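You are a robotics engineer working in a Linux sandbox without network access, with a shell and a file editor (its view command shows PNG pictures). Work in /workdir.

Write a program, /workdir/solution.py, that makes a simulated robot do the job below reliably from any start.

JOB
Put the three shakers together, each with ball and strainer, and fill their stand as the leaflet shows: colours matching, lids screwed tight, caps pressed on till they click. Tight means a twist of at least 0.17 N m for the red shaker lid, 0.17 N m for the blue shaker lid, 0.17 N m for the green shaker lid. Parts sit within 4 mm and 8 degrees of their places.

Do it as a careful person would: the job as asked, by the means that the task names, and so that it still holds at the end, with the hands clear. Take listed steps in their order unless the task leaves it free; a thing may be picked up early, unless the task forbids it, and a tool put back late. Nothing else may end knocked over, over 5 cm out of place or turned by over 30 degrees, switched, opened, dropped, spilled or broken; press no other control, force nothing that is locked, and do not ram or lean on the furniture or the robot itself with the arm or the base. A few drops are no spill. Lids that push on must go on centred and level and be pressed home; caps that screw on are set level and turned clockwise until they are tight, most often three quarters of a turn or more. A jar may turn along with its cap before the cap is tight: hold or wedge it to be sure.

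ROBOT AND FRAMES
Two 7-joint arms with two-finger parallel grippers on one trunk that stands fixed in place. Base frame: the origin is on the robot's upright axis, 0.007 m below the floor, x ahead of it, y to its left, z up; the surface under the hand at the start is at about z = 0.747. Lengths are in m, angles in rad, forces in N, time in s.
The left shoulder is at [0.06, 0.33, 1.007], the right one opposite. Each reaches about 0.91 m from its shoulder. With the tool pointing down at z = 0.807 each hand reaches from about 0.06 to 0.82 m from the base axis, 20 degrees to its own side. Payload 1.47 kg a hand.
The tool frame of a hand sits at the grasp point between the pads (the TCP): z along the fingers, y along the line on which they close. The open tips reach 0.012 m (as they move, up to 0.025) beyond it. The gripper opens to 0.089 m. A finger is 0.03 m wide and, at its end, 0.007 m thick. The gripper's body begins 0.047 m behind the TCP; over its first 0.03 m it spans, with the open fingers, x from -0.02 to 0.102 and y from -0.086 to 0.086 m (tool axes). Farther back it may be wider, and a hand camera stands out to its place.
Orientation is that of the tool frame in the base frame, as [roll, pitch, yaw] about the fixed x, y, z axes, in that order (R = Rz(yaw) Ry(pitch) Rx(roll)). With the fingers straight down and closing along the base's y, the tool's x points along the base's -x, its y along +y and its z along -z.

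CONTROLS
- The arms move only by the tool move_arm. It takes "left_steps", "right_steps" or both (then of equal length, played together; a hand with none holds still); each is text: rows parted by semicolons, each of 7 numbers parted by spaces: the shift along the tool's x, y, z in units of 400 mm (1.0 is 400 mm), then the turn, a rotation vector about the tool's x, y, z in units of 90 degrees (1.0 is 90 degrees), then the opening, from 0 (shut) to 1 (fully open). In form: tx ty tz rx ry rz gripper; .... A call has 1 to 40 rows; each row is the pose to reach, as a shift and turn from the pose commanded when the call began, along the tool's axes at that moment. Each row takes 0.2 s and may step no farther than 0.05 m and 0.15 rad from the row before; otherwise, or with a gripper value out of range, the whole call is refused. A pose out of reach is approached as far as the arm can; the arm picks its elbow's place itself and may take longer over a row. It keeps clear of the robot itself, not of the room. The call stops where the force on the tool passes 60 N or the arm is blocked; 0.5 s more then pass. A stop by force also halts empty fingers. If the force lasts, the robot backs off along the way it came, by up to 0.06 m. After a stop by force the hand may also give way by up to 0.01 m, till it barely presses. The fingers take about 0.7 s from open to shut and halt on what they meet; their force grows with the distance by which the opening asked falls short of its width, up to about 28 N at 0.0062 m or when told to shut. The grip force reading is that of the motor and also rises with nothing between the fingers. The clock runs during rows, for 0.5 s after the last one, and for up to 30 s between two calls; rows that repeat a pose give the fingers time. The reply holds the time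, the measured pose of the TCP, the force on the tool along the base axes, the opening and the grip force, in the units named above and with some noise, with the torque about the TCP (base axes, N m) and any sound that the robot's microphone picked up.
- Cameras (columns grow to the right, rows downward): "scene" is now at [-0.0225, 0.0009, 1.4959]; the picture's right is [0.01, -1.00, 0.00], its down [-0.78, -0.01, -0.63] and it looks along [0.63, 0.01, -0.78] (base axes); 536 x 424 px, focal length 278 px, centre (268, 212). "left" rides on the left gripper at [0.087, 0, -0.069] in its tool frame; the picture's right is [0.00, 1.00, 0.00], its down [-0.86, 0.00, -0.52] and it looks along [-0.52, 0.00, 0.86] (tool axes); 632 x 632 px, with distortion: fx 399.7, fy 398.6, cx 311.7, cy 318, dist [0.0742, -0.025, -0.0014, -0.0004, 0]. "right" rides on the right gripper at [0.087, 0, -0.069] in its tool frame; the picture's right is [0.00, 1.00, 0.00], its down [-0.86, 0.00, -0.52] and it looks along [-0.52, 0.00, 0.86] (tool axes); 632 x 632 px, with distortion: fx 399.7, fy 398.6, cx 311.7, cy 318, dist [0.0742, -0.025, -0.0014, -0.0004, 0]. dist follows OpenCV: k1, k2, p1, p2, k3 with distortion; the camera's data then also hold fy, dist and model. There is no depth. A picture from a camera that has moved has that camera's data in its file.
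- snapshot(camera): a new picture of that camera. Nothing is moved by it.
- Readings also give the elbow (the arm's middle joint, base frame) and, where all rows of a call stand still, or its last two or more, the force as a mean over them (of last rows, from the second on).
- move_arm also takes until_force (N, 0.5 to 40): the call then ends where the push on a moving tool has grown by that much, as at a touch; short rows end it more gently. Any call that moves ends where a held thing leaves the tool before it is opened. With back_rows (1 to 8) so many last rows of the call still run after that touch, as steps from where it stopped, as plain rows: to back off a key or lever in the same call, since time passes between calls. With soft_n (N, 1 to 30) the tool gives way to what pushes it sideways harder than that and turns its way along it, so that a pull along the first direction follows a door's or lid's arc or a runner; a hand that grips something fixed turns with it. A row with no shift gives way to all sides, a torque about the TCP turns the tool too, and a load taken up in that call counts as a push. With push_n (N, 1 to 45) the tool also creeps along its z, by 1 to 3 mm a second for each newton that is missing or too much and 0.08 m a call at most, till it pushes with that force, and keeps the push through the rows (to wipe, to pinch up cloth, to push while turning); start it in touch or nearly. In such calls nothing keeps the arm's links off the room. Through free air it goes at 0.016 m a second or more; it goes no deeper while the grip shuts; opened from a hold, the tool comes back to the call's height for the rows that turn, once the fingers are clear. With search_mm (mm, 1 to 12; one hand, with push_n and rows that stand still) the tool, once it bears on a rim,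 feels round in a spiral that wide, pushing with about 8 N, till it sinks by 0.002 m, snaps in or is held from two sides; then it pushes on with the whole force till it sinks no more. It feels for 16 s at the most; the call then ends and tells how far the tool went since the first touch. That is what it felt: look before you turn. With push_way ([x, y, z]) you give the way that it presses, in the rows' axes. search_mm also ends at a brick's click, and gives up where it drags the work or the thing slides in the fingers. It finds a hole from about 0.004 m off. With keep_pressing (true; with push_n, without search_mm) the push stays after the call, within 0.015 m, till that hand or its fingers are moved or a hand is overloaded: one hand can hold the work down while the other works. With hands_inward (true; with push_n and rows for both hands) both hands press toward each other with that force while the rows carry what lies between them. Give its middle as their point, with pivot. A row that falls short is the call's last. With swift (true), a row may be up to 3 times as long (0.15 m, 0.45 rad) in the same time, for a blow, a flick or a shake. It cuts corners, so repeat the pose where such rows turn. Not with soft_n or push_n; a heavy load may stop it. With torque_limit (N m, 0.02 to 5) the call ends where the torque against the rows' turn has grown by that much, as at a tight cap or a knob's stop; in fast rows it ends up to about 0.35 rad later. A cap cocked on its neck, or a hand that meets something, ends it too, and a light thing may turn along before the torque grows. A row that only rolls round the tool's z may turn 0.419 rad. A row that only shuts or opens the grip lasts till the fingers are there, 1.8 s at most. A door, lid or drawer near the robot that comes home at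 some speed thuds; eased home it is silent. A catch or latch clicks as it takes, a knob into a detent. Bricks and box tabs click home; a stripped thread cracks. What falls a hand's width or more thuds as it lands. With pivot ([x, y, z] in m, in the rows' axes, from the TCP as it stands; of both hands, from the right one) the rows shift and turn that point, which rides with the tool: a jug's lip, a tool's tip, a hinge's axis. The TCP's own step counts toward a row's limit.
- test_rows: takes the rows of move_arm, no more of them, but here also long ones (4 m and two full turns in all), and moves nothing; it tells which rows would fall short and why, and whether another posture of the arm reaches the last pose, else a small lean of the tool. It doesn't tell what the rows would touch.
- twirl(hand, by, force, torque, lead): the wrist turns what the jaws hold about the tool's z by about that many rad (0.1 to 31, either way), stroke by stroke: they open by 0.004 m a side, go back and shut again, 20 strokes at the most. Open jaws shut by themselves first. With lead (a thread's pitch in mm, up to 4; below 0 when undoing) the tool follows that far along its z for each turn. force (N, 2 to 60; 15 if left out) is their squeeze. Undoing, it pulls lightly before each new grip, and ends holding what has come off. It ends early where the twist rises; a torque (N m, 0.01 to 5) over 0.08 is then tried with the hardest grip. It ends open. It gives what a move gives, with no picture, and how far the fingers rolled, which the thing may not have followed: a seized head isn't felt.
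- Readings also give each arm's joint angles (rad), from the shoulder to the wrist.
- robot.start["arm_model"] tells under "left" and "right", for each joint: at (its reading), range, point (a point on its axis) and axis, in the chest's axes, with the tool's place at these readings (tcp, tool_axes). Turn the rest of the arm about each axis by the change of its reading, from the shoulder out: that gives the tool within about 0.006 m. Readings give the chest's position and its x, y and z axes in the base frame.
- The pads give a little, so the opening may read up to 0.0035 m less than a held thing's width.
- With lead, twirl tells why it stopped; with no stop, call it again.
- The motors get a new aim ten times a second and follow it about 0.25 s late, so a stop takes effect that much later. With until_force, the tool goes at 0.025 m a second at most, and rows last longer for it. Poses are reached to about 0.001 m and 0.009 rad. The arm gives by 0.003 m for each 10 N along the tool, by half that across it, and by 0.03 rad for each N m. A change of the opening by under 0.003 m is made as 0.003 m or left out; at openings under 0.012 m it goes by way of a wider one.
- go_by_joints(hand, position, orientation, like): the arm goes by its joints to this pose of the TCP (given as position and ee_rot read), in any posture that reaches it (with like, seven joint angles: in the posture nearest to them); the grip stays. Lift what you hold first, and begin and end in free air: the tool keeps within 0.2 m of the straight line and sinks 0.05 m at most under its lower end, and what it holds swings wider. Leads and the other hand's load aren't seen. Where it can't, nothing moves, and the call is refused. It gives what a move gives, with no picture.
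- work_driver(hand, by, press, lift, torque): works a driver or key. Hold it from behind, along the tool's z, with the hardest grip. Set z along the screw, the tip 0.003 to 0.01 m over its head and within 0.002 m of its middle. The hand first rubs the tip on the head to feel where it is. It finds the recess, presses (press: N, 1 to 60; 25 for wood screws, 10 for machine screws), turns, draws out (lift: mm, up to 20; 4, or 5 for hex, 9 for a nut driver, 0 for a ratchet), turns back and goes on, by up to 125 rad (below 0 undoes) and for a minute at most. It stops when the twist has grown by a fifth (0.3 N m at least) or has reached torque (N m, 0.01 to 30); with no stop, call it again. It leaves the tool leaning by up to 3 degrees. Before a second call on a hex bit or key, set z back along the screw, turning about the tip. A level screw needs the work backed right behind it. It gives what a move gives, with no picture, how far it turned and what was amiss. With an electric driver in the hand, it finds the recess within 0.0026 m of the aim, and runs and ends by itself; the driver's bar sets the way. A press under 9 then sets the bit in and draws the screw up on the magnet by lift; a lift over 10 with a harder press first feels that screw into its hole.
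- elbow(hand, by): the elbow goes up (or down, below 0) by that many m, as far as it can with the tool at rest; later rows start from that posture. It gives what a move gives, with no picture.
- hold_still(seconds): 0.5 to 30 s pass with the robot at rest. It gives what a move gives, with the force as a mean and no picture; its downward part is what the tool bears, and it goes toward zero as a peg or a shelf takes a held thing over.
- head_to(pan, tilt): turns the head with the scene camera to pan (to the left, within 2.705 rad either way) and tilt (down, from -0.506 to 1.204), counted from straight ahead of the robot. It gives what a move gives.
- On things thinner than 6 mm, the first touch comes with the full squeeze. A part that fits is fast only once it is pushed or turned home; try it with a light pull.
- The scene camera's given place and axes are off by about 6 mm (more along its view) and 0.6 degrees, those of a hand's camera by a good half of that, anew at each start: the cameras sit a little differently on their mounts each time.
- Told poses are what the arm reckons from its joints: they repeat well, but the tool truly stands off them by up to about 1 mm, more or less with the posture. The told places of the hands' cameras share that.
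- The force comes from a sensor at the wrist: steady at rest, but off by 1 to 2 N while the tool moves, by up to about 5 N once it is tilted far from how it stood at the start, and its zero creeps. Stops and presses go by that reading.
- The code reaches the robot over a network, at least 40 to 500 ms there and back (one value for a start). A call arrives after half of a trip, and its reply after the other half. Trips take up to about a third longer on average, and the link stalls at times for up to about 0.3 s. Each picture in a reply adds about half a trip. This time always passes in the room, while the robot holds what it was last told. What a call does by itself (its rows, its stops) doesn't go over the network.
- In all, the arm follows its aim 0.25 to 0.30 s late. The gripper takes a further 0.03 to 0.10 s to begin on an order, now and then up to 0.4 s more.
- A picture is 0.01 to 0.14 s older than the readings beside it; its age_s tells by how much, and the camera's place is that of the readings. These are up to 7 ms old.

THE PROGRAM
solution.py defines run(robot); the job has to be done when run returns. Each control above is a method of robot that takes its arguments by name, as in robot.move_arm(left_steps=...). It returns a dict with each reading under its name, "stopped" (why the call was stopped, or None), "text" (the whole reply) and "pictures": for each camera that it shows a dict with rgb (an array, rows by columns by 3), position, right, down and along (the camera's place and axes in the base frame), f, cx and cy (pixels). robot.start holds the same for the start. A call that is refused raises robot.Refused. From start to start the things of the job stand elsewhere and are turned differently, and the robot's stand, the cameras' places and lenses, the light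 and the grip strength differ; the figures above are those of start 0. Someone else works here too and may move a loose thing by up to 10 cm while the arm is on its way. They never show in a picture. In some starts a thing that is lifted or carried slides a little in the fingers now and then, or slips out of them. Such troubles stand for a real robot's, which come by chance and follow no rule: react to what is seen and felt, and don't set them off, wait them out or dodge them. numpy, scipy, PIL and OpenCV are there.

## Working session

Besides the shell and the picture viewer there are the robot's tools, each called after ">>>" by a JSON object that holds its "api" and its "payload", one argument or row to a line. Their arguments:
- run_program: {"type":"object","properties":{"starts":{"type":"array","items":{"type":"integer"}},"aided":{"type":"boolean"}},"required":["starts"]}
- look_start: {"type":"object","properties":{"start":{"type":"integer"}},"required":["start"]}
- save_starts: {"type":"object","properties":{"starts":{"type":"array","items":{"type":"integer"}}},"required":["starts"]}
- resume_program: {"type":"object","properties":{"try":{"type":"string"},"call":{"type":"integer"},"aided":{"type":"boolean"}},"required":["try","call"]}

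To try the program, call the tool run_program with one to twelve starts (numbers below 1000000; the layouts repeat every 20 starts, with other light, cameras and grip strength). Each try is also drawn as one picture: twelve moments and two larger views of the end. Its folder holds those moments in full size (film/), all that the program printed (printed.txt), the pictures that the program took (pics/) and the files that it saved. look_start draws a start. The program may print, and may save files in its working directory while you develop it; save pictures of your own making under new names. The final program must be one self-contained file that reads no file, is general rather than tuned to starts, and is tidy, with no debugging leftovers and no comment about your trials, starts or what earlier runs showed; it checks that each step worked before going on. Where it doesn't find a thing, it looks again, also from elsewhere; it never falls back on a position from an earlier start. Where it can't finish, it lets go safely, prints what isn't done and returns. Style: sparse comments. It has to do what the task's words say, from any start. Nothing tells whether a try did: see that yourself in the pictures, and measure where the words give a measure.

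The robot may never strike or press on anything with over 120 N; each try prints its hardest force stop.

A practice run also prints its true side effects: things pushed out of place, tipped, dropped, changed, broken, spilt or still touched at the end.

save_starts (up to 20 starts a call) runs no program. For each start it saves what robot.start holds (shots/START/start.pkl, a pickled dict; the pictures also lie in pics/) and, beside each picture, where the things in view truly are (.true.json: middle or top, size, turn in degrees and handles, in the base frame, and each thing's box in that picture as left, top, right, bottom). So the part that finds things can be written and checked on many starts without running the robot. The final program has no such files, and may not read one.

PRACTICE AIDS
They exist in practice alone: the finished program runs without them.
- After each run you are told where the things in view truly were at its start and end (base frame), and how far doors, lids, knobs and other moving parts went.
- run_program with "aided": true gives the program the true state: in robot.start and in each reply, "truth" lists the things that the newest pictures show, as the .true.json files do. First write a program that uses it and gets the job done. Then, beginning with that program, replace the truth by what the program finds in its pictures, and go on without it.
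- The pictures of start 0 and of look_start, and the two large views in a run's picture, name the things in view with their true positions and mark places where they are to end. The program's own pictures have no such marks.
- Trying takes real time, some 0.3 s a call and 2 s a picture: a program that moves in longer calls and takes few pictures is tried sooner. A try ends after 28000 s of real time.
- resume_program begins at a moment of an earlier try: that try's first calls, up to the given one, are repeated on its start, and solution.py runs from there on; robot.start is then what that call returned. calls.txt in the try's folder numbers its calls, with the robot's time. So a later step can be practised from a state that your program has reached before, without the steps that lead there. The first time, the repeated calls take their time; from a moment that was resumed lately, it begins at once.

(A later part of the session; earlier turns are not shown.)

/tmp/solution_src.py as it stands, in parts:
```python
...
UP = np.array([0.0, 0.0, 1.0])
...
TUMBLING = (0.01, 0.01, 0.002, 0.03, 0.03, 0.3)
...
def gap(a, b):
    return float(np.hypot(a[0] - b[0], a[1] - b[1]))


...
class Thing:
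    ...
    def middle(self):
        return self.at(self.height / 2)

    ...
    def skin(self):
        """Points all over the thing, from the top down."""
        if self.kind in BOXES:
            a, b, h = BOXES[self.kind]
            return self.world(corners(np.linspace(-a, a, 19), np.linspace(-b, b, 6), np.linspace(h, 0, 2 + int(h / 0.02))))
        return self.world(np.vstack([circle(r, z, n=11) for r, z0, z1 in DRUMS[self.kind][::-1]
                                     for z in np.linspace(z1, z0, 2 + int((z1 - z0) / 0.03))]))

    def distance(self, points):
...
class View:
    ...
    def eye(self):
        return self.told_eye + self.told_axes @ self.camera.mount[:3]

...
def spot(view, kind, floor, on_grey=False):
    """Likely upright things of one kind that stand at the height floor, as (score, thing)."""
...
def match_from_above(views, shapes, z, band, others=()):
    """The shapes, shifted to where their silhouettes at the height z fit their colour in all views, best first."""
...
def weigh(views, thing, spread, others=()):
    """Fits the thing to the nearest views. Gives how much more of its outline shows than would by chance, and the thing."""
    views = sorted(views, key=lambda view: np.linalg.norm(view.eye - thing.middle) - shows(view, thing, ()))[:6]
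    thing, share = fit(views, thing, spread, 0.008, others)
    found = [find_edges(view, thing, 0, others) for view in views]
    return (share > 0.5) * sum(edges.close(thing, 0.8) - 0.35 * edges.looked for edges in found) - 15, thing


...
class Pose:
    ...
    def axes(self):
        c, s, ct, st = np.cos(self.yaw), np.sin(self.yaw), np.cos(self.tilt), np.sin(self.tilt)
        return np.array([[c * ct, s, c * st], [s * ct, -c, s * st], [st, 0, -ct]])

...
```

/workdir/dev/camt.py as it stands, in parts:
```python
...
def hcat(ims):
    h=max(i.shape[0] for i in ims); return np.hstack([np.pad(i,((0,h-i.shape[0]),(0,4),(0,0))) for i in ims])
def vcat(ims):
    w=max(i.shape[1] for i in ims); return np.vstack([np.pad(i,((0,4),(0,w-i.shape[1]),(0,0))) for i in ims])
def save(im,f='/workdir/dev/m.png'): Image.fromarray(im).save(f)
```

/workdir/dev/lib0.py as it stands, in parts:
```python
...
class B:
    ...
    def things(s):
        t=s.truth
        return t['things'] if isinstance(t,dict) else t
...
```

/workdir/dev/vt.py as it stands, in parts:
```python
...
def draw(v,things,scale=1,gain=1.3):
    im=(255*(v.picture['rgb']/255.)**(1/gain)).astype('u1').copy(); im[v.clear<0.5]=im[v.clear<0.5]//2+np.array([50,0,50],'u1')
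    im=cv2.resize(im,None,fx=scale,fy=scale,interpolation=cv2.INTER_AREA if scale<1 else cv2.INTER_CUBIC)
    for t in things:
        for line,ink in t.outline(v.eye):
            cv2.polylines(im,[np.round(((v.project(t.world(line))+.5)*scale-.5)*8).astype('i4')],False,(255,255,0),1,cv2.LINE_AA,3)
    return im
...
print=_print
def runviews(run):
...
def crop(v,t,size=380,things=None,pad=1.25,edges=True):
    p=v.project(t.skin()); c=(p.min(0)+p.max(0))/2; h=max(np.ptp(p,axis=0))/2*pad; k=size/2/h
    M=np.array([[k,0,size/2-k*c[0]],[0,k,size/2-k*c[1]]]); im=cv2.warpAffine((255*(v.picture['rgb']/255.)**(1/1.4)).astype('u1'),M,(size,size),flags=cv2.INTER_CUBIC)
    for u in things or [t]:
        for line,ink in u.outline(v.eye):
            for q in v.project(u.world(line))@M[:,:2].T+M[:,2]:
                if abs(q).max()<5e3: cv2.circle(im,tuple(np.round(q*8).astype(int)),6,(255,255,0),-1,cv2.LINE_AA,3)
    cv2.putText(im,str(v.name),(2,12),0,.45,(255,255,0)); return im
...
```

```bash
cd /workdir; for s in 6 9; do echo "=== $s"; cat runs/048_start$s/printed.txt | head -40; grep -E ">>|found|stand up|pull" runs/048_start$s/log.txt | cut -c1-220 | head -40; done; cat dev/chaos2.py
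```

```text
=== 6
Stopped because the step 'red shaker's cap' keeps failing. Not done: red shaker's cap, red
>> DROP green cup at [0.664 0.251 0.783] row 5/17
>> #62 green cup in the stand: the green cup slipped out of the fingers
   #113 found green cup 302.00 [0.664 0.25  0.808] l0.00 y1.8 | -15.00 [0.721 0.006 0.816] l0.01 y0.8
>> DROP blue cup at [0.55  0.176 0.783] row 1/12
>> #154 blue cup in the stand: the blue cup slipped out of the fingers
   #205 found blue cup 416.60 [0.55  0.175 0.808] l0.00 y1.6 | -15.00 [0.706 0.085 0.816] l0.00 y0.0
>> PUT ball at [0.652 0.14  0.742]
>> #246 blue shaker's ball: the ball slipped out of the fingers
   #299 found ball 0.38 [0.642 0.134 0.748] l0.00 y0.0
pull [ 1.04060331e-02 -2.27313545e-02  2.50475246e-13] True True w0.0206 |#322 713s F[-2.0, 3.0, 1.0] T[-0.16, 0.3, 0.23]
>> #325 green shaker's ball: the ball was too close to the stand
>> DROP red shaker at [0.591 0.112 0.782] row 7/15
>> #516 red shaker in the stand: the red shaker slipped out of the fingers
   #567 found red shaker 173.50 [0.576 0.099 0.823] l0.00 y2.0 | -15.00 [0.711 0.149 0.831] l0.01 y-2.4
>> DROP red shaker at [0.63  0.122 0.782] row 4/11
>> #656 red shaker in the stand: the red shaker slipped out of the fingers
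   #707 found red shaker 187.20 [0.637 0.139 0.822] l0.00 y2.7 | -15.00 [0.711 0.152 0.831] l0.05 y2.8
>> PUT red cap at [0.65  0.093 0.742]
>> #933 red shaker's cap: the red cap slipped out of the fingers
   #984 found red cap 146.65 [0.655 0.093 0.739] l0.02 y1.5 | 81.00 [0.655 0.093 0.739] l3.12 y-1.6
pull [ 2.34681235e-02 -8.61668033e-03 -4.87774119e-13] True True w0.022 |#990 2286s F[-5.0, 2.0, 2.0] T[-0.24, 0.24, 0.43]
>> #993 red shaker's cap: the red cap was too close to the stand
pull [ 1.09300890e-02 -2.24840645e-02 -2.92023321e-13] True False w0.0217 |#1048 2420s F[-12.0, 4.0, 6.0] T[0.07, 0.05, 0.02]
>> #1051 red shaker's cap: the stand didn't come along
pull [ 1.10984495e-02 -2.24014379e-02 -2.14726012e-13] True False w0.0203 |#1106 2549s F[-4.0, 1.0, 4.0] T[-0.09, 0.1, 0.28]
>> #1109 red shaker's cap: the stand didn't come along
pull [ 1.15130060e-02 -2.21912301e-02 -3.65162919e-14] True False w0.0213 |#1164 2679s F[-2.0, 0.0, 2.0] T[-0.22, -0.36, -0.02]
>> #1167 red shaker's cap: the stand didn't come along
pull [ 1.94247517e-02 -1.57378214e-02 -1.30791709e-13] True False w0.0231 |#1222 2808s F[-1.0, 0.0, 1.0] T[-0.11, 0.13, -0.06]
>> #1225 red shaker's cap: the stand didn't come along
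pull [ 1.94227824e-02 -1.57402517e-02 -1.06427271e-14] True False w0.0234 |#1280 2937s F[-1.0, -0.0, 1.0] T[-0.01, 0.25, -0.16]
>> #1283 red shaker's cap: the stand didn't come along
pull [ 1.94333573e-02 -1.57271938e-02  1.10560032e-13] True False w0.0231 |#1338 3065s F[0.0, 0.0, 1.0] T[0.0, 0.35, -0.12]
>> #1341 red shaker's cap: the stand didn't come along
pull [ 1.94169311e-02 -1.57474692e-02  2.78226332e-13] True False w0.0231 |#1396 3195s F[0.0, -0.0, 1.0] T[-0.01, 0.25, -0.13]
>> #1399 red shaker's cap: the stand didn't come along
pull [ 1.94276921e-02 -1.57341914e-02  3.85940428e-13] True False w0.0231 |#1454 3325s F[-2.0, -0.0, 3.0] T[0.14, 0.18, -0.16]
>> #1457 red shaker's cap: the stand didn't come along
pull [ 1.94117626e-02 -1.57538400e-02  4.65569886e-13] True False w0.0231 |#1512 3454s F[-1.0, -1.0, 2.0] T[-0.05, 0.34, -0.01]
>> #1515 red shaker's cap: the stand didn't come along
=== 9
Stopped because the step 'green cup upright' keeps failing. Not done: green cup upright, g
>> DROP green cup at [0.769 0.114 0.797] row 5/16
>> #62 green cup in the stand: the green cup slipped out of the fingers
   #113 found green cup 116.50 [ 0.739 -0.016  0.769] l1.55 y-1.3 | 60.65 [ 0.739 -0.017  0.769] l1.61 y1.8
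>> #113 green cup upright: the green cup can't be gripped where it is
>> #159 green cup upright: the green cup can't be gripped where it is
   #205 found green cup 86.80 [ 0.739 -0.016  0.769] l1.55 y-1.3 | 56.00 [ 0.739 -0.017  0.77 ] l1.62 y1.8
>> #205 green cup upright: the green cup can't be gripped where it is
>> #251 green cup upright: the green cup can't be gripped where it is
>> #297 green cup upright: the green cup can't be gripped where it is
   #343 found green cup 86.50 [ 0.739 -0.016  0.769] l1.56 y-1.3 | 63.35 [ 0.739 -0.017  0.77 ] l1.61 y1.8
>> #343 green cup upright: the green cup can't be gripped where it is
   #389 found green cup 82.45 [ 0.739 -0.016  0.769] l1.56 y-1.3 | 64.00 [ 0.739 -0.017  0.77 ] l1.61 y1.8
>> #389 green cup upright: the green cup can't be gripped where it is
   #435 found green cup 86.40 [ 0.739 -0.016  0.769] l1.56 y-1.3 | 38.00 [ 0.739 -0.017  0.77 ] l1.61 y1.9
>> #435 green cup upright: the green cup can't be gripped where it is
   #481 found green cup 108.80 [ 0.739 -0.016  0.769] l1.55 y-1.3 | 64.00 [ 0.739 -0.017  0.769] l1.61 y1.8
>> #481 green cup upright: the green cup can't be gripped where it is
>> #527 green cup upright: the green cup can't be gripped where it is
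>> #573 green cup upright: the green cup can't be gripped where it is
   #619 found green cup 93.40 [ 0.739 -0.016  0.769] l1.56 y-1.3 | 54.65 [ 0.739 -0.017  0.769] l1.61 y1.8
>> #619 green cup upright: the green cup can't be gripped where it is
   #665 found green cup 100.75 [ 0.739 -0.016  0.769] l1.56 y-1.3 | 56.85 [ 0.739 -0.017  0.77 ] l1.61 y1.8
>> #665 Stopped because the step 'green cup upright' keeps failing. Not done: green cup upright, green cup in the stand, blue cup in the stand, red cup in the stand, red shaker's ball, blue shaker's ball, green shaker's 
import random
CHAOS = dict(p=dict(cup=.22, ball=.2, strainer=.05, lid=0, cap=.3, tub=.6, shaker=.2), armed=False)
_take, _follow = Hand.take, Hand.follow
_transfer = Mover.transfer
def transfer_(s, thing, base):
    CHAOS['armed'] = random.random() < CHAOS['p'].get(thing.kind, 0) and (base.kind != thing.kind or thing.contents) and thing
    try: return _transfer(s, thing, base)
    finally: CHAOS['armed'] = False
Mover.transfer = transfer_
def follow_(s, path, step=0.035, swing=0.13, **o):
    if s.load and s.load is CHAOS['armed'] and len(path) > 5:
        CHAOS['armed'] = False
        T = DEV['job'].table; th = s.load
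        if th.kind == 'ball' or (th.kind == 'cap' and random.random() < .6):
            side = np.sign(T.stand.local(s.shoulder)[1]); a = -side * T.stand.axes[:, 1]
            foot = T.stand.world(np.array([random.uniform(-.13, .05), side * (.05 + th.radius), .001 + .01 * (th.kind == 'cap')]))
            end = s.carrying(foot, np.arctan2(a[1], a[0]), 1.0 - s.pose.tilt)
            if th.kind == 'ball': end = grip_pose(Thing('ball', 'wire', foot), end.yaw, 1.0)
            if s.slack(end) < .01 or s.clearance(end, .05, T.besides(th, T.stand)) < .006: return _follow(s, path, step, swing, **o)
            DEV['job'].travel(s, end.shifted(UP * .045 - a * .01)); s.lower(end, .002)
            dlog('>> PUT %s at %s' % (th, th.foot.round(3)))
            s.jaws(float(s.reading('width')) + .008); DEV['job'].rise(s); s.jaws(0)
        poses = [p for a, b in zip([s.pose] + path, path) for p in a.towards(b, step, swing)]
        k = random.randint(1, min(len(poses), 21))
        near = [i + 1 for i, p in enumerate(poses[:21]) if .03 < T.stand.distance(p.place * (1, 1, 0) + UP * (T.floor + .01)) < .11]
        k = random.choice(near) if near else k
        s.play(poses[:k])
        dlog('>> DROP %s at %s row %d/%d' % (s.load, s.load.foot.round(3), k, len(poses)))
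        s.opening = float(s.reading('width')) + .014; s.play([s.pose] * 2); s.jaws(0)
    return _follow(s, path, step, swing, **o)
Hand.follow = follow_
def print(*a): dlog('>> #%d ' % DEV['calls'] + ' '.join(map(str, a))); str(a[0]).startswith(('All', 'Stopped')) and _print(str(a[0])[:90])
```

```bash
cd /workdir; for s in 10 15; do echo "=== $s"; cat runs/048_start$s/printed.txt | head -20; grep -E ">>|found|stand up|pull" runs/048_start$s/log.txt | cut -c1-260 | tail -16; done
```

```text
=== 10
Stopped because not every part could be found. Not done: green shaker's cap, green cap cli
>> PUT green cap at [0.653 0.169 0.747]
>> #1044 green shaker's cap: the green cap slipped out of the fingers
   #1097 found green cap 151.95 [0.656 0.177 0.744] l0.06 y-2.6 | 80.60 [0.656 0.177 0.745] l3.10 y0.8
pull [ 6.73478762e-03 -8.97476609e-02  7.32410014e-12] True True w0.0207 |#1103 2566s F[-0.0, 4.0, 2.0] T[-0.37, 0.36, 0.13]
>> #1106 green shaker's cap: the green cap was too close to the stand
>> #1158 green shaker's cap: the green cap is not where it was
   #1207 found green cap 164.00 [0.618 0.22  0.744] l0.01 y-1.7 | 87.00 [0.618 0.22  0.745] l3.12 y2.6
>> DROP green cap at [0.647 0.125 0.946] row 9/18
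>> #1218 green shaker's cap: the green cap slipped out of the fingers
   #1269 found green cap 
>> #1269 the green cap is not to be seen; looking again
   #1315 found green cap 
>> #1315 the green cap is not to be seen; looking again
   #1361 found green cap 
>> #1361 the green cap is not to be seen; looking again
>> #1361 Stopped because not every part could be found. Not done: green shaker's cap, green cap clicked, tub in the stand.
=== 15
Stopped because not every part could be found. Not done: green shaker's lid, green lid tig
>> #653 green cup upright: the green cup is not where it was
stand up green cup [0.575 0.037 0.773] lean 1.56 right t0.0 y-1.0 |#702 1563s
   #767 found green cup 279.95 [ 0.5   -0.122  0.826] l0.00 y-1.7 | -15.00 [0.631 0.246 0.834] l0.00 y0.0
   #767 found ball 
>> #801 strainer upright: the strainer was hemmed in
stand up strainer [ 0.648 -0.094  0.76 ] lean 2.36 right t1.0 y0.2 |#801 1792s
   #863 found strainer 286.40 [ 0.5   -0.119  0.742] l3.10 y1.6 | 281.30 [ 0.5  -0.12  0.76] l0.03 y-1.3
>> DROP green cup at [0.546 0.102 0.882] row 9/21
>> #909 green shaker's lid: the green cup slipped out of the fingers
   #959 found green cup -15.00 [0.631 0.246 0.834] l0.00 y0.0 | -15.00 [0.497 0.075 0.771] l1.60 y-2.8
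>> #959 the green cup is not to be seen; looking again
   #1005 found green cup -15.00 [0.629 0.25  0.834] l0.00 y2.2 | -15.00 [0.495 0.072 0.771] l1.68 y-2.8
>> #1005 the green cup is not to be seen; looking again
   #1051 found green cup -15.00 [0.629 0.25  0.834] l0.00 y2.2 | -15.00 [0.492 0.074 0.767] l1.74 y-2.8
>> #1051 the green cup is not to be seen; looking again
>> #1051 Stopped because not every part could be found. Not done: green shaker's lid, green lid tight, green shaker in the stand, red shaker's cap, red cap clicked, blue shaker's cap, blue cap clicked, green shaker's cap, green cap clicked, tub in the stand.
```

```bash
cd /workdir; grep -n "pull" -B6 -A6 runs/048_start6/log.txt | sed -n 15,90p | cut -c1-220; sed -n 1046,1050p runs/048_start6/calls.txt | cut -c1-400; sed -n 1220,1224p runs/048_start6/calls.txt | cut -c1-400; ls runs/048_start6 runs/048_start6/film
```

```text
256-   #925 seen red cap d(0.2 -0.1 -0.3) lean0.0 q1.00 err(0.2 -0.8 -0.1) tt0
257-   #927 seen red cap d(-0.1 -0.1 -0.1) lean0.0 q1.00 err(0.1 0.2 0.1) tt0
258->> PUT red cap at [0.65  0.093 0.742]
259->> #933 red shaker's cap: the red cap slipped out of the fingers
260-   #984 found red cap 146.65 [0.655 0.093 0.739] l0.02 y1.5 | 81.00 [0.655 0.093 0.739] l3.12 y-1.6
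261-   #987 seen stand d(-0.1 0.2 -0.0) lean0.0 q1.00 err(-0.2 -0.1 -0.3) tt0
262:pull [ 2.34681235e-02 -8.61668033e-03 -4.87774119e-13] True True w0.022 |#990 2286s F[-5.0, 2.0, 2.0] T[-0.24, 0.24, 0.43]
263-   #993 seen stand d(-3.7 -0.1 -0.0) lean0.0 q0.97 err(-0.5 0.2 -0.3) tt0
264->> #993 red shaker's cap: the red cap was too close to the stand
265-   #1045 seen stand d(-0.0 0.4 -0.0) lean0.0 q1.00 err(-0.2 0.2 -0.3) tt0
266:pull [ 1.09300890e-02 -2.24840645e-02 -2.92023321e-13] True False w0.0217 |#1048 2420s F[-12.0, 4.0, 6.0] T[0.07, 0.05, 0.02]
267-   #1051 seen stand d(-1.3 -2.1 -0.0) lean0.0 q1.00 err(-0.9 0.2 -0.3) tt0
268->> #1051 red shaker's cap: the stand didn't come along
269-   #1103 seen stand d(-0.6 0.4 -0.0) lean0.0 q1.00 err(-1.3 0.3 -0.3) tt0
270:pull [ 1.10984495e-02 -2.24014379e-02 -2.14726012e-13] True False w0.0203 |#1106 2549s F[-4.0, 1.0, 4.0] T[-0.09, 0.1, 0.28]
271-   #1109 seen stand d(-3.6 -0.3 -0.0) lean0.0 q0.99 err(-1.4 0.2 -0.3) tt0
272->> #1109 red shaker's cap: the stand didn't come along
273-   #1161 seen stand d(-0.7 0.3 -0.0) lean0.0 q0.98 err(-1.3 0.3 -0.3) tt0
274:pull [ 1.15130060e-02 -2.21912301e-02 -3.65162919e-14] True False w0.0213 |#1164 2679s F[-2.0, 0.0, 2.0] T[-0.22, -0.36, -0.02]
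275-   #1167 seen stand d(-3.4 -0.9 -0.0) lean0.0 q0.97 err(-0.6 0.0 -0.3) tt0
276->> #1167 red shaker's cap: the stand didn't come along
277-   #1219 seen stand d(-0.3 -0.1 -0.0) lean0.0 q0.94 err(0.0 -0.3 -0.3) tt0
278:pull [ 1.94247517e-02 -1.57378214e-02 -1.30791709e-13] True False w0.0231 |#1222 2808s F[-1.0, 0.0, 1.0] T[-0.11, 0.13, -0.06]
279-   #1225 seen stand d(-0.1 -0.1 -0.0) lean0.0 q0.95 err(-1.1 -0.8 -0.3) tt0
280->> #1225 red shaker's cap: the stand didn't come along
281-   #1277 seen stand d(-0.2 0.2 -0.0) lean0.0 q0.97 err(-1.0 -0.3 -0.3) tt0
282:pull [ 1.94227824e-02 -1.57402517e-02 -1.06427271e-14] True False w0.0234 |#1280 2937s F[-1.0, -0.0, 1.0] T[-0.01, 0.25, -0.16]
283-   #1283 seen stand d(0.3 -0.5 -0.0) lean0.0 q1.00 err(0.2 -0.6 -0.3) tt0
284->> #1283 red shaker's cap: the stand didn't come along
285-   #1335 seen stand d(-0.1 0.0 -0.0) lean0.0 q0.97 err(0.1 -0.3 -0.3) tt0
286:pull [ 1.94333573e-02 -1.57271938e-02  1.10560032e-13] True False w0.0231 |#1338 3065s F[0.0, 0.0, 1.0] T[0.0, 0.35, -0.12]
287-   #1341 seen stand d(0.7 -0.1 -0.0) lean0.0 q0.86 err(0.2 -0.6 -0.3) tt0
288->> #1341 red shaker's cap: the stand didn't come along
289-   #1393 seen stand d(0.0 -0.1 -0.0) lean0.0 q0.96 err(0.2 -0.5 -0.3) tt0
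290:pull [ 1.94169311e-02 -1.57474692e-02  2.78226332e-13] True False w0.0231 |#1396 3195s F[0.0, -0.0, 1.0] T[-0.01, 0.25, -0.13]
291-   #1399 seen stand d(0.2 -0.3 -0.0) lean0.0 q0.95 err(0.2 -0.8 -0.3) tt0
292->> #1399 red shaker's cap: the stand didn't come along
293-   #1451 seen stand d(0.0 -0.3 -0.0) lean0.0 q0.94 err(0.2 -0.8 -0.3) tt0
294:pull [ 1.94276921e-02 -1.57341914e-02  3.85940428e-13] True False w0.0231 |#1454 3325s F[-2.0, -0.0, 3.0] T[0.14, 0.18, -0.16]
295-   #1457 seen stand d(0.3 0.0 -0.0) lean0.0 q0.95 err(0.3 -0.7 -0.3) tt0
296->> #1457 red shaker's cap: the stand didn't come along
297-   #1509 seen stand d(-0.1 -0.1 -0.0) lean0.0 q1.00 err(0.1 -0.7 -0.3) tt0
298:pull [ 1.94117626e-02 -1.57538400e-02  4.65569886e-13] True False w0.0231 |#1512 3454s F[-1.0, -1.0, 2.0] T[-0.05, 0.34, -0.01]
299-   #1515 seen stand d(-0.3 0.1 -0.0) lean0.0 q0.97 err(-0.9 -1.0 -0.3) tt0
300->> #1515 red shaker's cap: the stand didn't come along
301-   #1567 seen stand d(-0.2 -0.4 -0.0) lean0.0 q0.96 err(-0.9 -1.0 -0.3) tt0
302:pull [ 1.94177717e-02 -1.57464326e-02  5.51896315e-13] True False w0.0231 |#1570 3584s F[0.0, -0.0, 1.0] T[0.05, 0.23, -0.13]
303-   #1573 seen stand d(-0.0 0.3 -0.0) lean0.0 q1.00 err(-1.0 -0.5 -0.3) tt0
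304->> #1573 red shaker's cap: the stand didn't come along
305->> #1622 Stopped because the step 'red shaker's cap' keeps failing. Not done: red shaker's cap, red cap clicked, blue shaker's cap, blue cap clicked, green shaker's cap, green cap clicked, tub in the stand.
306-cpu 162
1046 2416.1 s move_arm
1047 2417.6 s move_arm
1048 2419.6 s move_arm
1049 2422.0 s move_arm
1050 2423.6 s move_arm
1220 2804.5 s move_arm
1221 2806.4 s move_arm
1222 2807.8 s move_arm
1223 2809.3 s move_arm
1224 2811.0 s move_arm
runs/048_start6:
calls.txt
dev.pkl
film
film.png
log.txt
pics
printed.txt
solution.py

runs/048_start6/film:
00_0s.png
01_81s.png
02_152s.png
03_325s.png
04_651s.png
05_999s.png
06_1236s.png
07_1695s.png
08_2311s.png
09_2996s.png
10_3322s.png
11_3695s.png
```

```bash
cd /workdir; cat dev/devlog.py | head -90; cat dev/ctx.sh; cat dev/vt.py | head -60; cat dev/mkres.py
```

```text
# ---- development aids
import pickle, time, traceback
DEV = dict(views=[], truth=None, job=None, out=None, lines=[], calls=0)
def dlog(s):
    DEV['lines'].append(s)
    if DEV['job']:
        with open('log.txt', 'a') as f: f.write(s + '\n')
def flat(t): return dict(vars(t), contents=(1,) * len(t.contents))
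def mm(v): return '(' + ' '.join('%.1f' % (1000 * x) for x in v) + ')'
def dev_true(thing):
    t = DEV['truth'] or []
    t = t['things'] if isinstance(t, dict) else t
    key = {'shaker': 'cup', 'capped shaker': 'cup', 'loose shaker': 'cup'}.get(thing.kind, thing.kind)
    mid = thing.at(0.0775) if key == 'cup' else thing.middle
    c = [x for x in t if x['name'].endswith(key) and (thing.colour not in COLOURS or x['name'].startswith(thing.colour))]
    if not c: return ''
    x = min(c, key=lambda x: np.linalg.norm(x['centre'] - mid))
    return ' err%s tt%s' % (mm(mid - x['centre']), x['tilt'])
def dev_seen(views, thing, seen, share):
    LOG.append((thing, share, seen))
    if len(views) == 1:
        dlog('   #%d seen %s d%s lean%.1f q%.2f%s' % (DEV['calls'], thing, mm(seen.foot - thing.foot), np.degrees(seen.lean), share, dev_true(seen)))
        DEV['views'][-1]['fits'].append(('seen', flat(thing)))
    elif share < 0.6 or gap(seen.foot, thing.foot) > 0.003:
        dlog('   #%d stock %s d%s q%.2f' % (DEV['calls'], thing, mm(seen.foot - thing.foot), share))
def dev_held(hand, thing, seen, share, tag='   held'):
    A = turn(UP * hand.pose.yaw)
    dlog('%s #%d %s d%s lean%.1f q%.2f%s' % (tag, DEV['calls'], thing, mm((seen.foot - thing.foot) @ A), np.degrees(seen.lean), share, dev_true(seen)))
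    DEV['views'][-1]['fits'].append((tag.strip(), flat(thing)))
def dev_say(hand, s, force=False):
    dlog('%s |#%d %.0fs%s%s' % (s, DEV['calls'], hand.link.reply['time_s'], ' F%s T%s' % (hand.reading('contact_force').round(0).tolist(), hand.reading('torque').round(2).tolist()) if force else '', hand.heard))
class Spy:
    def __init__(s, robot): s.robot = robot
    def __getattr__(s, k):
        f = getattr(s.robot, k)
        if k in ('start', 'Refused'): return f
        def g(**kw):
            r = f(**kw); DEV['calls'] += 1
            hp = [l for l in r['text'].split('\n') if l.startswith('hardest press')]
            if hp and hp != DEV.get('hp'): DEV['hp'] = hp; print('PRESS', hp[0][-6:])
            if k == 'snapshot':
                DEV['truth'] = r.get('truth'); j = DEV['job']; h = {h.name: h for h in j.hands}.get(kw['camera'])
                if h: DEV['views'].append(dict(call=DEV['calls'], hand=h.name, tool=h.tool, width=float(h.reading('width')), truth=r.get('truth'), fits=[], things=[flat(t) for t in j.table.things if t], floor=j.table.floor))
            elif 'heard' in r['text'] or (r['stopped'] and not ({'until_force', 'torque_limit'} & set(kw))) or 'out of reach' in r['text'] or 'blocked' in r['text']:
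                dlog('   ! #%d %s' % (DEV['calls'], [l[:150] for l in r['text'].split('\n') if not l.startswith(('left_', 'right_', 'time_s', 'chest', 'head ', 'left joints', 'right joints', 'truth', 'stops so', 'hardest press', 'strokes', 'fingers rolled'))]))
            return r
        return g
def dev_start(job): DEV['job'] = job
_run, _print = run, print
def print(*a): _print(*a); dlog('>> #%d ' % DEV['calls'] + ' '.join(map(str, a)))
def run(robot):
    t0 = time.process_time()
    try: _run(Spy(robot))
    except Exception as e:
        dlog(traceback.format_exc()); _print('CRASH', repr(e))
    j = DEV['job']; dlog('cpu %.0f' % (time.process_time() - t0))
    pickle.dump(dict(views=DEV['views'], area=j.table.area, cams={h.name: vars(h.camera) for h in j.hands}), open('dev.pkl', 'wb'))
def dev_found(thing, rated, roughly):
    if roughly or not DEV['job'] or DEV['job'].table.area is None: return
    rated = sorted(rated, key=lambda h: -h[0]); b = rated[0][1] if rated else None
    alt = [r for r in rated if r[1].axes[:, 2] @ b.axes[:, 2] < .9 or gap(r[1].foot, b.foot) > .05][:1]
    dlog('   #%d found %s ' % (DEV['calls'], thing) + ' | '.join('%.2f %s l%.2f y%.1f' % (s, t.middle.round(3), t.lean, np.arctan2(t.axes[1, 2], t.axes[0, 2])) for s, t in rated[:1] + alt))
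#!/bin/bash
# ctx.sh RUN [n-th trouble] [lines before] [after]
f=/workdir/runs/$1/log.txt; n=$(grep -n '^>>' $f | sed -n "${2:-1}p" | cut -d: -f1); echo "== $1"; sed -n "$((n-${3:-10}>0?n-${3:-10}:1)),$((n+${4:-0}))p" $f | sed 's/ lean0.0//; s/^   //' | cut -c1-125
import sys, glob, json, time
src=''.join(open(f).read() for f in sorted(glob.glob('/workdir/src/*.py'))+['/workdir/dev/devlog.py']); open('/tmp/solution_src.py','w').write(src)
exec(compile(src,'/tmp/solution_src.py','exec'))
from camt import load, hcat, vcat, save
KN={'shaker stand':('stand','wood'),'whisk ball':('ball','wire'),'strainer':('strainer','white'),'whey tub':('tub','white')}
def from_truth(t):
    n=t['name']
    if n in KN: k,c=KN[n]
    elif n.split()[0] in COLOURS and n.split()[-1] in DRUMS: c,k=n.split()[0],n.split()[-1]
    else: return None
    return Thing(k,c,np.array([*t['centre'][:2],t['foot_top_z'][0]]),turn(UP*np.radians(t['yaw'])) if k=='stand' else np.eye(3))
CAMR=np.array([[0,1,0],[-0.8555,0,-0.5178],[-0.5178,0,0.8555]]).T
def mkview(f,cams,width=OPEN):
    d=load(f); h='left' if 'left' in f else 'right'
    R=np.array([d['right'],d['down'],d['along']]).T@CAMR.T
    v=View(d,cams[h],(np.array(d['position'])-R@CAMERA,R),width); v.name=f.split('/')[-1]; return v
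def survey(s):
    l=json.load(open(f'/workdir/data/sv{s}/log.json')); T={}
    for k,v in l.items():
        if k=='err': continue
        for t in (v['things'] if isinstance(v,dict) else v): T[(t['name'],tuple(t['centre']))]=t
    truth=[x for x in map(from_truth,T.values()) if x]
    cams={h:Camera() for h in SIDES}
    fs=[f for f in sorted(glob.glob(f'/workdir/data/sv{s}/*.png')) if 'scene' not in f and '000_' not in f]
    if s==28: fs=[f for f in fs if 'left' in f]
    return [mkview(f,cams) for f in fs],truth,cams
def draw(v,things,scale=1,gain=1.3):
    im=(255*(v.picture['rgb']/255.)**(1/gain)).astype('u1').copy(); im[v.clear<0.5]=im[v.clear<0.5]//2+np.array([50,0,50],'u1')
    im=cv2.resize(im,None,fx=scale,fy=scale,interpolation=cv2.INTER_AREA if scale<1 else cv2.INTER_CUBIC)
    for t in things:
        for line,ink in t.outline(v.eye):
            cv2.polylines(im,[np.round(((v.project(t.world(line))+.5)*scale-.5)*8).astype('i4')],False,(255,255,0),1,cv2.LINE_AA,3)
    return im
def calibrated(s):
    import pickle,os
    views,truth,cams=survey(s); f=f'/workdir/data/sv{s}/cams.pkl'
    balance_colours(views,.745)
    if not os.path.exists(f):
        calibrate(views,[replace(t) for t in truth]); pickle.dump({h:c.mount for h,c in cams.items()},open(f,'wb'))
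    for h,m in pickle.load(open(f,'rb')).items(): cams[h].mount=m
    for v in views: v.clear=v.finger_mask()
    return views,truth,cams
print=_print
def runviews(run):
    import pickle
    d=glob.glob(f'/workdir/runs/{run}')[0]; D=pickle.load(open(d+'/dev.pkl','rb')); cams={}
    for h,c in D['cams'].items(): cams[h]=Camera(); vars(cams[h]).update(c)
    class L(dict):
        def __missing__(s,k):
            r=s.meta[k]; v=View(load(s.files[k]),cams[r['hand']],r['tool'],r['width']); v.meta=r; v.name=k
            v.things=[Thing(**t) for t in r['things']]; v.fits=[(a,Thing(**t)) for a,t in r['fits']]; s[k]=v; return v
    l=L(); l.meta={r['call']:r for r in D['views']}; l.files=dict(zip([r['call'] for r in D['views']],[f for f in sorted(glob.glob(d+'/pics/*t.png'),key=lambda f:int(f.split('/')[-1].split('_')[0]))][-len(D['views']):])); l.cams=cams; l.area=D['area']; return l
def crop(v,t,size=380,things=None,pad=1.25,edges=True):
    p=v.project(t.skin()); c=(p.min(0)+p.max(0))/2; h=max(np.ptp(p,axis=0))/2*pad; k=size/2/h
    M=np.array([[k,0,size/2-k*c[0]],[0,k,size/2-k*c[1]]]); im=cv2.warpAffine((255*(v.picture['rgb']/255.)**(1/1.4)).astype('u1'),M,(size,size),flags=cv2.INTER_CUBIC)
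    for u in things or [t]:
        for line,ink in u.outline(v.eye):
            for q in v.project(u.world(line))@M[:,:2].T+M[:,2]:
                if abs(q).max()<5e3: cv2.circle(im,tuple(np.round(q*8).astype(int)),6,(255,255,0),-1,cv2.LINE_AA,3)
    cv2.putText(im,str(v.name),(2,12),0,.45,(255,255,0)); return im
"""mkres.py RUN call [extra.py] -> solution.py that goes on with the job from that call (state of the first view after it)"""
import pickle,sys,os
run,call=sys.argv[1],int(sys.argv[2]); D=pickle.load(open(f'/workdir/runs/{run}/dev.pkl','rb'))
m=next((v for v in D['views'] if v['call']>call),D['views'][-1])
blob=pickle.dumps((m['things'],m['floor'],D['area'],D['cams']))
s=f'''
STATE={blob!r}
def restore(robot):
    job = Job(robot); dev_start(job); T = job.table
    things, T.floor, T.area, cams = pickle.loads(STATE); T.things = [Thing(**t) for t in things]; T.ready = True
    for t in T.things:
        t.contents = tuple(Thing(k, dict(ball='wire', strainer='white').get(k, t.colour), t.foot, fast=k == 'cap' or (k == 'lid' and t.kind != 'loose shaker')) for k in FILLING[:len(t.contents)])
    for h in job.hands: vars(h.camera).update(cams[h.name]); h.opening = float(h.reading('width')); h.sync(0.0)
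    return job
def _run(robot):
    job = restore(robot); job.work(); print('done')
'''+(open(sys.argv[3]).read() if len(sys.argv)>3 else '')
open('/tmp/xr.py','w').write(s); os.system('cd /workdir; ./build.sh x /tmp/xr.py')
```

View /workdir/runs/048_start6/film.png

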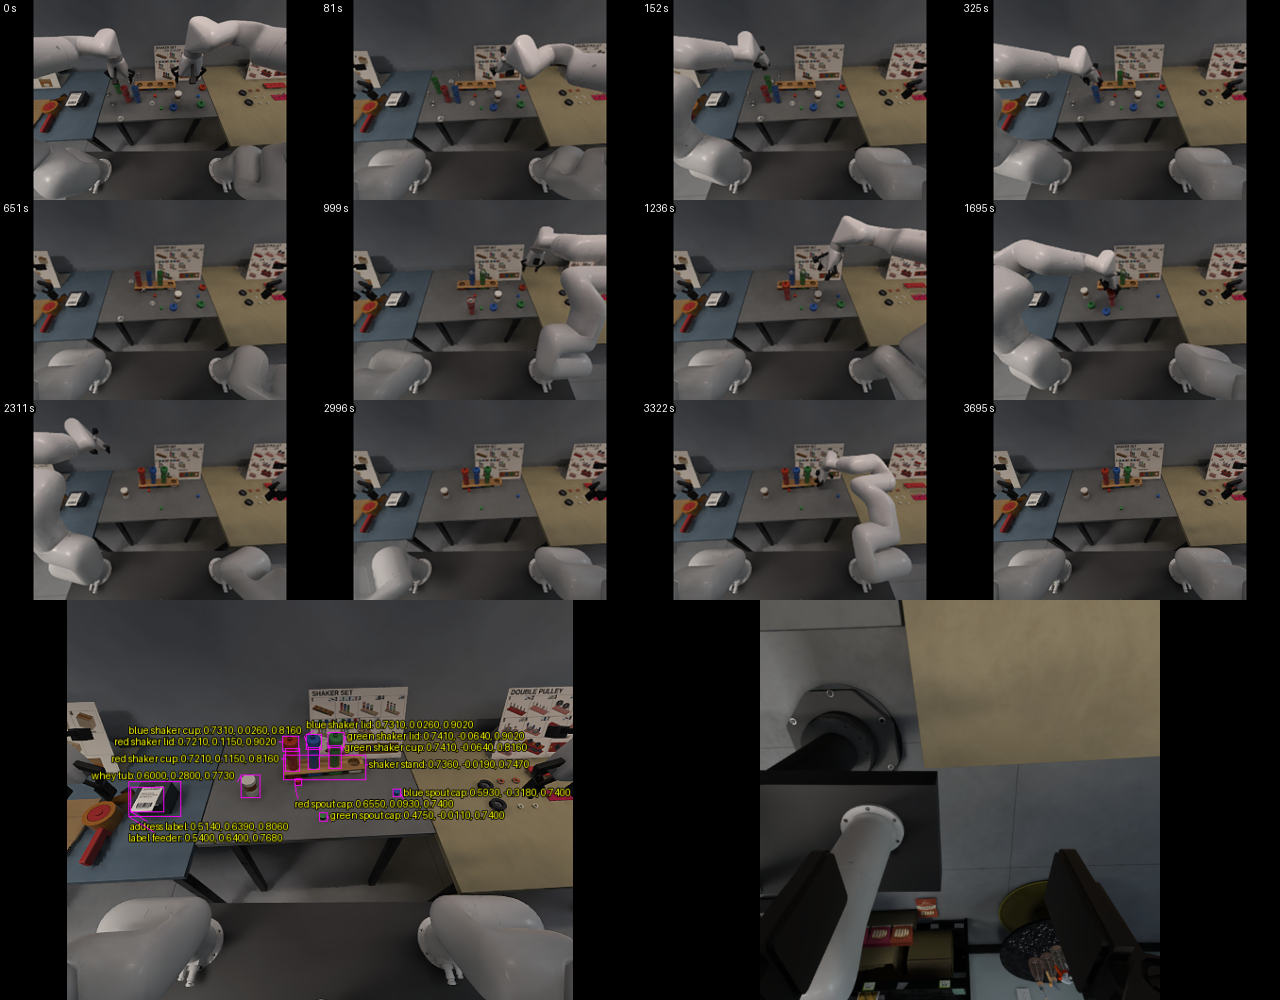

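```bash
cd /workdir/dev; cat > t50.py <<'E'
from vt import *
L=runviews('048_start6')
ks=[k for k in L.meta if 1215<k<1275]; print(ks)
v=L[1225]; 
for t in v.things[:2]: print(t, t.foot, t.axes.round(2).tolist())
lf,st=v.things[:2]
print(st.distance(lf.skin()).min(), lf.skin()[lf.skin()[:,2]<L.meta[1225]['floor']+.01][:,0].min(), L.meta[1225]['floor'])
ims=[draw(L[k],L[k].things[:2]) for k in (1225,ks[-6],ks[-3])]
save(hcat(ims),'m.png')
E
python3 t50.py; grep -n "def save" -A3 camt.py
```

```text
[1219, 1225, 1230, 1232, 1234, 1236, 1238, 1240, 1242, 1245, 1248, 1253, 1255, 1257, 1259, 1261, 1263, 1265, 1268, 1271]
leaflet [ 1.0722618  -0.14780804  0.73049793] [[0.11, 0.5, -0.86], [-0.99, 0.05, -0.09], [0.0, 0.87, 0.5]]
stand [ 0.7350484  -0.01968234  0.73065341] [[0.11, 0.99, 0.0], [-0.99, 0.11, 0.0], [0.0, -0.0, 1.0]]
-1.2409134865498661e-09 0.7509043320951777 0.7306534157737344
26:def save(im,f='/workdir/dev/m.png'): Image.fromarray(im).save(f)
```

View /workdir/dev/m.png

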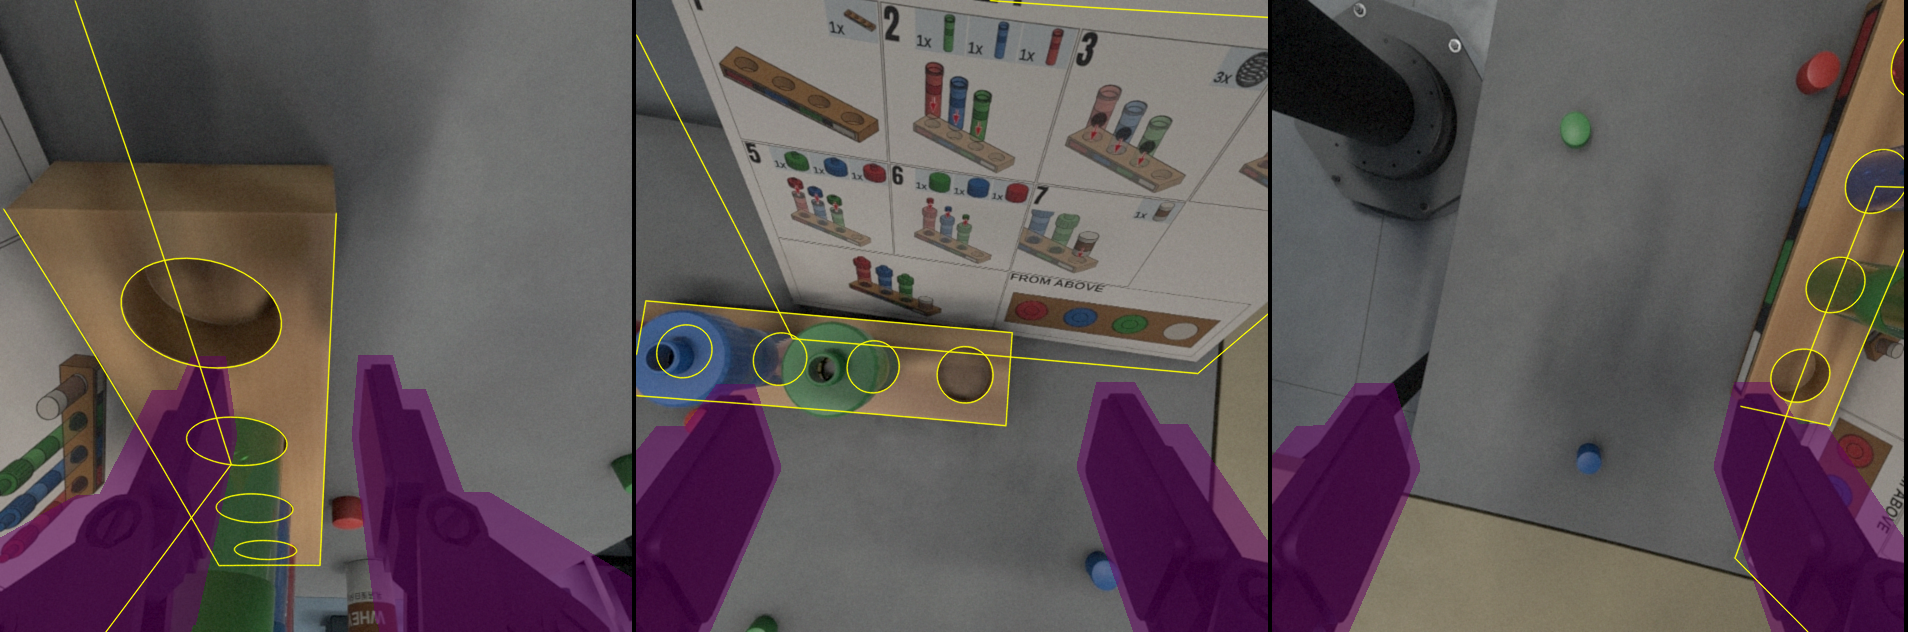

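```bash
cd /workdir/dev; cat > t50.py <<'E'
from vt import *
L=runviews('048_start6')
ref=L.meta[1259]['tool'][0]
ks=[k for k in L.meta if np.linalg.norm(L.meta[k]['tool'][0]-ref)<.01]; print(ks)
for k in ks[1:]:
    lf,st=L[k].things[:2]; print(k, lf.foot.round(3), st.foot.round(3), st.distance(lf.skin()).min())
lf=L[1225].things[:1]
ims=[draw(L[k],lf,.6) for k in (ks[0],ks[7],ks[8],ks[9],ks[-1])]
save(hcat(ims),'m.png')
E
python3 t50.py
```

```text
[35, 98, 190, 284, 359, 552, 692, 971, 1027, 1085, 1143, 1201, 1259, 1317, 1375, 1433, 1491, 1549, 1607]
98 [ 1.072 -0.148  0.73 ] [0.708 0.04  0.731] -2.213818156571179e-10
190 [ 1.072 -0.148  0.73 ] [0.708 0.04  0.731] -5.577717801519277e-10
284 [ 1.072 -0.148  0.73 ] [0.708 0.04  0.731] -6.326008675228145e-10
359 [ 1.072 -0.148  0.73 ] [0.717 0.019 0.731] -6.940573983593712e-10
552 [ 1.072 -0.148  0.73 ] [0.717 0.019 0.731] -8.099196903421646e-10
692 [ 1.072 -0.148  0.73 ] [0.717 0.019 0.731] -8.66547677363938e-10
971 [ 1.072 -0.148  0.73 ] [0.717 0.019 0.731] -9.647735041418137e-10
1027 [ 1.072 -0.148  0.73 ] [0.736 0.01  0.731] -1.0895480628825283e-09
1085 [ 1.072 -0.148  0.73 ] [ 0.741 -0.009  0.731] -1.1032272942412824e-09
1143 [ 1.072 -0.148  0.73 ] [ 0.738 -0.013  0.731] -1.1708982394775802e-09
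1201 [ 1.072 -0.148  0.73 ] [ 0.734 -0.019  0.731] -1.1892151881298663e-09
1259 [ 1.072 -0.148  0.73 ] [ 0.735 -0.02   0.731] -1.3516609151387193e-09
1317 [ 1.072 -0.148  0.73 ] [ 0.735 -0.02   0.731] -1.4901727178606716e-09
1375 [ 1.072 -0.148  0.73 ] [ 0.735 -0.02   0.731] -1.6610993969212728e-09
1433 [ 1.072 -0.148  0.73 ] [ 0.735 -0.02   0.731] -1.7722014099275096e-09
1491 [ 1.072 -0.148  0.73 ] [ 0.735 -0.02   0.731] -1.905175600613873e-09
1549 [ 1.072 -0.148  0.73 ] [ 0.735 -0.02   0.731] -2.0461826261142235e-09
1607 [ 1.072 -0.148  0.73 ] [ 0.735 -0.02   0.731] -2.1959968010687447e-09
```

View /workdir/dev/m.png

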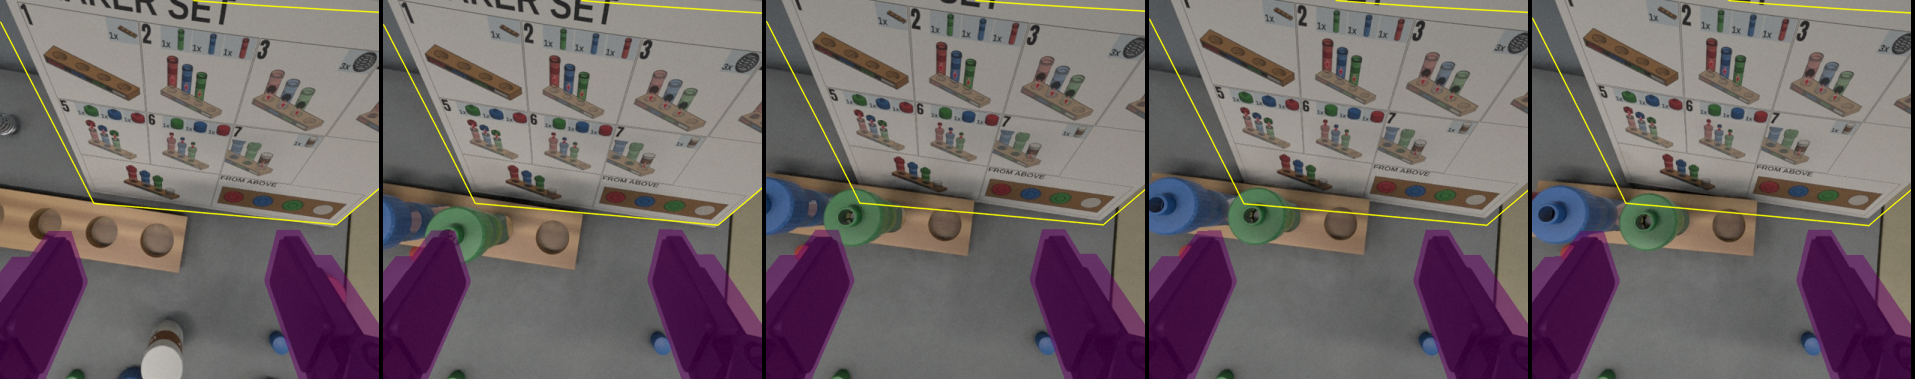

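```bash
cd /workdir/dev; cat > t51.py <<'E'
from vt import *
rows=[]
for run,last,kind,xyz in (('048_start15',959,'cup',(.547,.104,0)),('048_start10',1269,'cap',(.686,.135,.032))):
    L=runviews(run); ks=[k for k in L.meta if k<=last][-18:]; V=[L[k] for k in ks]; fl=L.meta[ks[0]]['floor']
    th=[t for t in V[0].things if t.kind==kind and t.colour=='green'][0]; known=[t for t in V[0].things if t is not th]
    t=replace(th,foot=np.array(xyz)+UP*fl,axes=np.eye(3))
    print(run,weigh(V,t,TUMBLING,known)[0],[(round(s,2),h.kind,h.foot.round(3)) for v in V for s,h in spot(v,'cup',fl+xyz[2]) if h.colour=='green'])
    sh=replace(t,foot=UP*t.foot[2]); print([(round(s,2),h.foot.round(3)) for s,h in match_from_above(V,[sh],sh.middle[2],3,known)[:5]])
    near=sorted(V,key=lambda v:gap(v.eye,t.foot))[:6]
    rows.append(hcat([crop(v,t,260,pad=2.5 if kind=='cap' else 1.3) for v in near]))
save(vcat(rows),'m.png')
E
python3 t51.py; cat t43.py
```

```text
048_start15 193.90000000000003 [(np.float64(0.92), 'cap', array([0.413, 0.136, 0.749])), (np.float64(0.75), 'cap', array([0.505, 0.096, 0.749])), (np.float64(0.91), 'cap', array([0.412, 0.135, 0.749])), (np.float64(0.95), 'lid', array([0.439, 0.06 , 0.749])), (np.float64(0.97), 'cap', array([0.413, 0.135, 0.749])), (np.float64(0.97), 'lid', array([0.441, 0.06 , 0.749])), (np.float64(0.93), 'cap', array([0.412, 0.136, 0.749])), (np.float64(0.96), 'lid', array([0.44 , 0.06 , 0.749])), (np.float64(0.92), 'cap', array([0.412, 0.135, 0.749])), (np.float64(0.97), 'lid', array([0.44 , 0.06 , 0.749])), (np.float64(0.93), 'cap', array([0.413, 0.134, 0.749])), (np.float64(0.92), 'lid', array([0.441, 0.061, 0.749])), (np.float64(0.86), 'cap', array([ 0.826, -0.162,  0.749])), (np.float64(0.94), 'cap', array([0.413, 0.135, 0.749])), (np.float64(0.73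), 'cup', array([0.546, 0.109, 0.749])), (np.float64(0.89), 'cap', array([ 0.829, -0.193,  0.749])), (np.float64(0.94), 'lid', array([0.44 , 0.061, 0.749])), (np.float64(0.96), 'cap', array([0.413, 0.136, 0.749])), (np.float64(0.93), 'cup', array([0.547, 0.106, 0.749])), (np.float64(0.97), 'lid', array([0.441, 0.06 , 0.749])), (np.float64(0.77), 'cap', array([0.613, 0.201, 0.749])), (np.float64(0.91), 'lid', array([0.442, 0.058, 0.749])), (np.float64(0.93), 'cap', array([ 0.837, -0.199,  0.749])), (np.float64(0.74), 'lid', array([0.546, 0.109, 0.749])), (np.float64(0.88), 'cap', array([0.412, 0.135, 0.749])), (np.float64(0.94), 'lid', array([0.44 , 0.06 , 0.749])), (np.float64(0.92), 'cap', array([ 0.828, -0.174,  0.749])), (np.float64(0.92), 'cap', array([0.413, 0.135, 0.749])), (np.float64(0.91), 'lid', array([0.441, 0.061, 0.749])), (np.float64(0.77), 'cap', array([ 0.819, -0.181,  0.749])), (np.float64(0.73), 'cap', array([0.542, 0.153, 0.749]))]
[(0.23, array([0.547, 0.112, 0.749]))]
048_start10 -6.050000000000001 [(np.float64(0.92), 'cap', array([0.684, 0.129, 0.768])), (np.float64(0.71), 'cup', array([ 0.728, -0.098,  0.768])), (np.float64(0.8), 'lid', array([ 0.721, -0.14 ,  0.768])), (np.float64(0.84), 'lid', array([ 0.793, -0.139,  0.768])), (np.float64(0.71), 'cap', array([0.688, 0.135, 0.768])), (np.float64(0.75), 'cap', array([0.685, 0.131, 0.768])), (np.float64(0.7), 'cap', array([0.686, 0.132, 0.768])), (np.float64(0.89), 'lid', array([ 0.771, -0.147,  0.768])), (np.float64(0.73), 'cap', array([ 0.818, -0.258,  0.768])), (np.float64(0.82), 'cup', array([ 0.732, -0.061,  0.768])), (np.float64(0.87), 'cap', array([0.687, 0.138, 0.768])), (np.float64(0.8), 'cup', array([ 0.762, -0.054,  0.768])), (np.float64(0.78), 'cap', array([ 0.819, -0.261,  0.768])), (np.float64(0.8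), 'lid', array([ 0.8  , -0.04 ,  0.768])), (np.float64(0.83), 'cup', array([ 0.746, -0.034,  0.768])), (np.float64(0.88), 'cap', array([ 0.82 , -0.258,  0.768])), (np.float64(0.81), 'lid', array([0.776, 0.05 , 0.768])), (np.float64(0.85), 'cap', array([0.686, 0.139, 0.768])), (np.float64(0.7), 'cap', array([ 0.818, -0.259,  0.768])), (np.float64(0.73), 'lid', array([ 0.776, -0.003,  0.768]))]
[(0.5, array([0.685, 0.133, 0.768])), (0.25, array([ 0.808, -0.26 ,  0.768]))]
from t42 import *
C=cases(); N=Counter()
for i in rng.permutation(len(C))[:int(sys.argv[2])]:
    job,th=make(C[i])
    if not job: continue
    T=job.table; fixed=[o for o in T.things if not T.is_loose(o) or o is th]
    if job.choose(th,th,fixed): r='free'
    else:
        t0=time.time(); by=None
        try: by=job.freeing_shift(th,fixed); g=job.stand_grip(by); r='slide'
        except Trouble as e: r='nogrip' if by is not None else 'noshift' if job.choose(th,th,T.things[:1]) else 'never'
        print(r,C[i][0][9:],th.kind,'l%.1f'%th.lean,th.middle[:2].round(2),'y%.1f'%np.arctan2(th.axes[1,2],th.axes[0,2]),'local',T.stand.local(th.middle)[:2].round(2),by is not None and by[:2].round(3),'%.1fs'%(time.time()-t0))
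    N[r]+=1
print(N)
```

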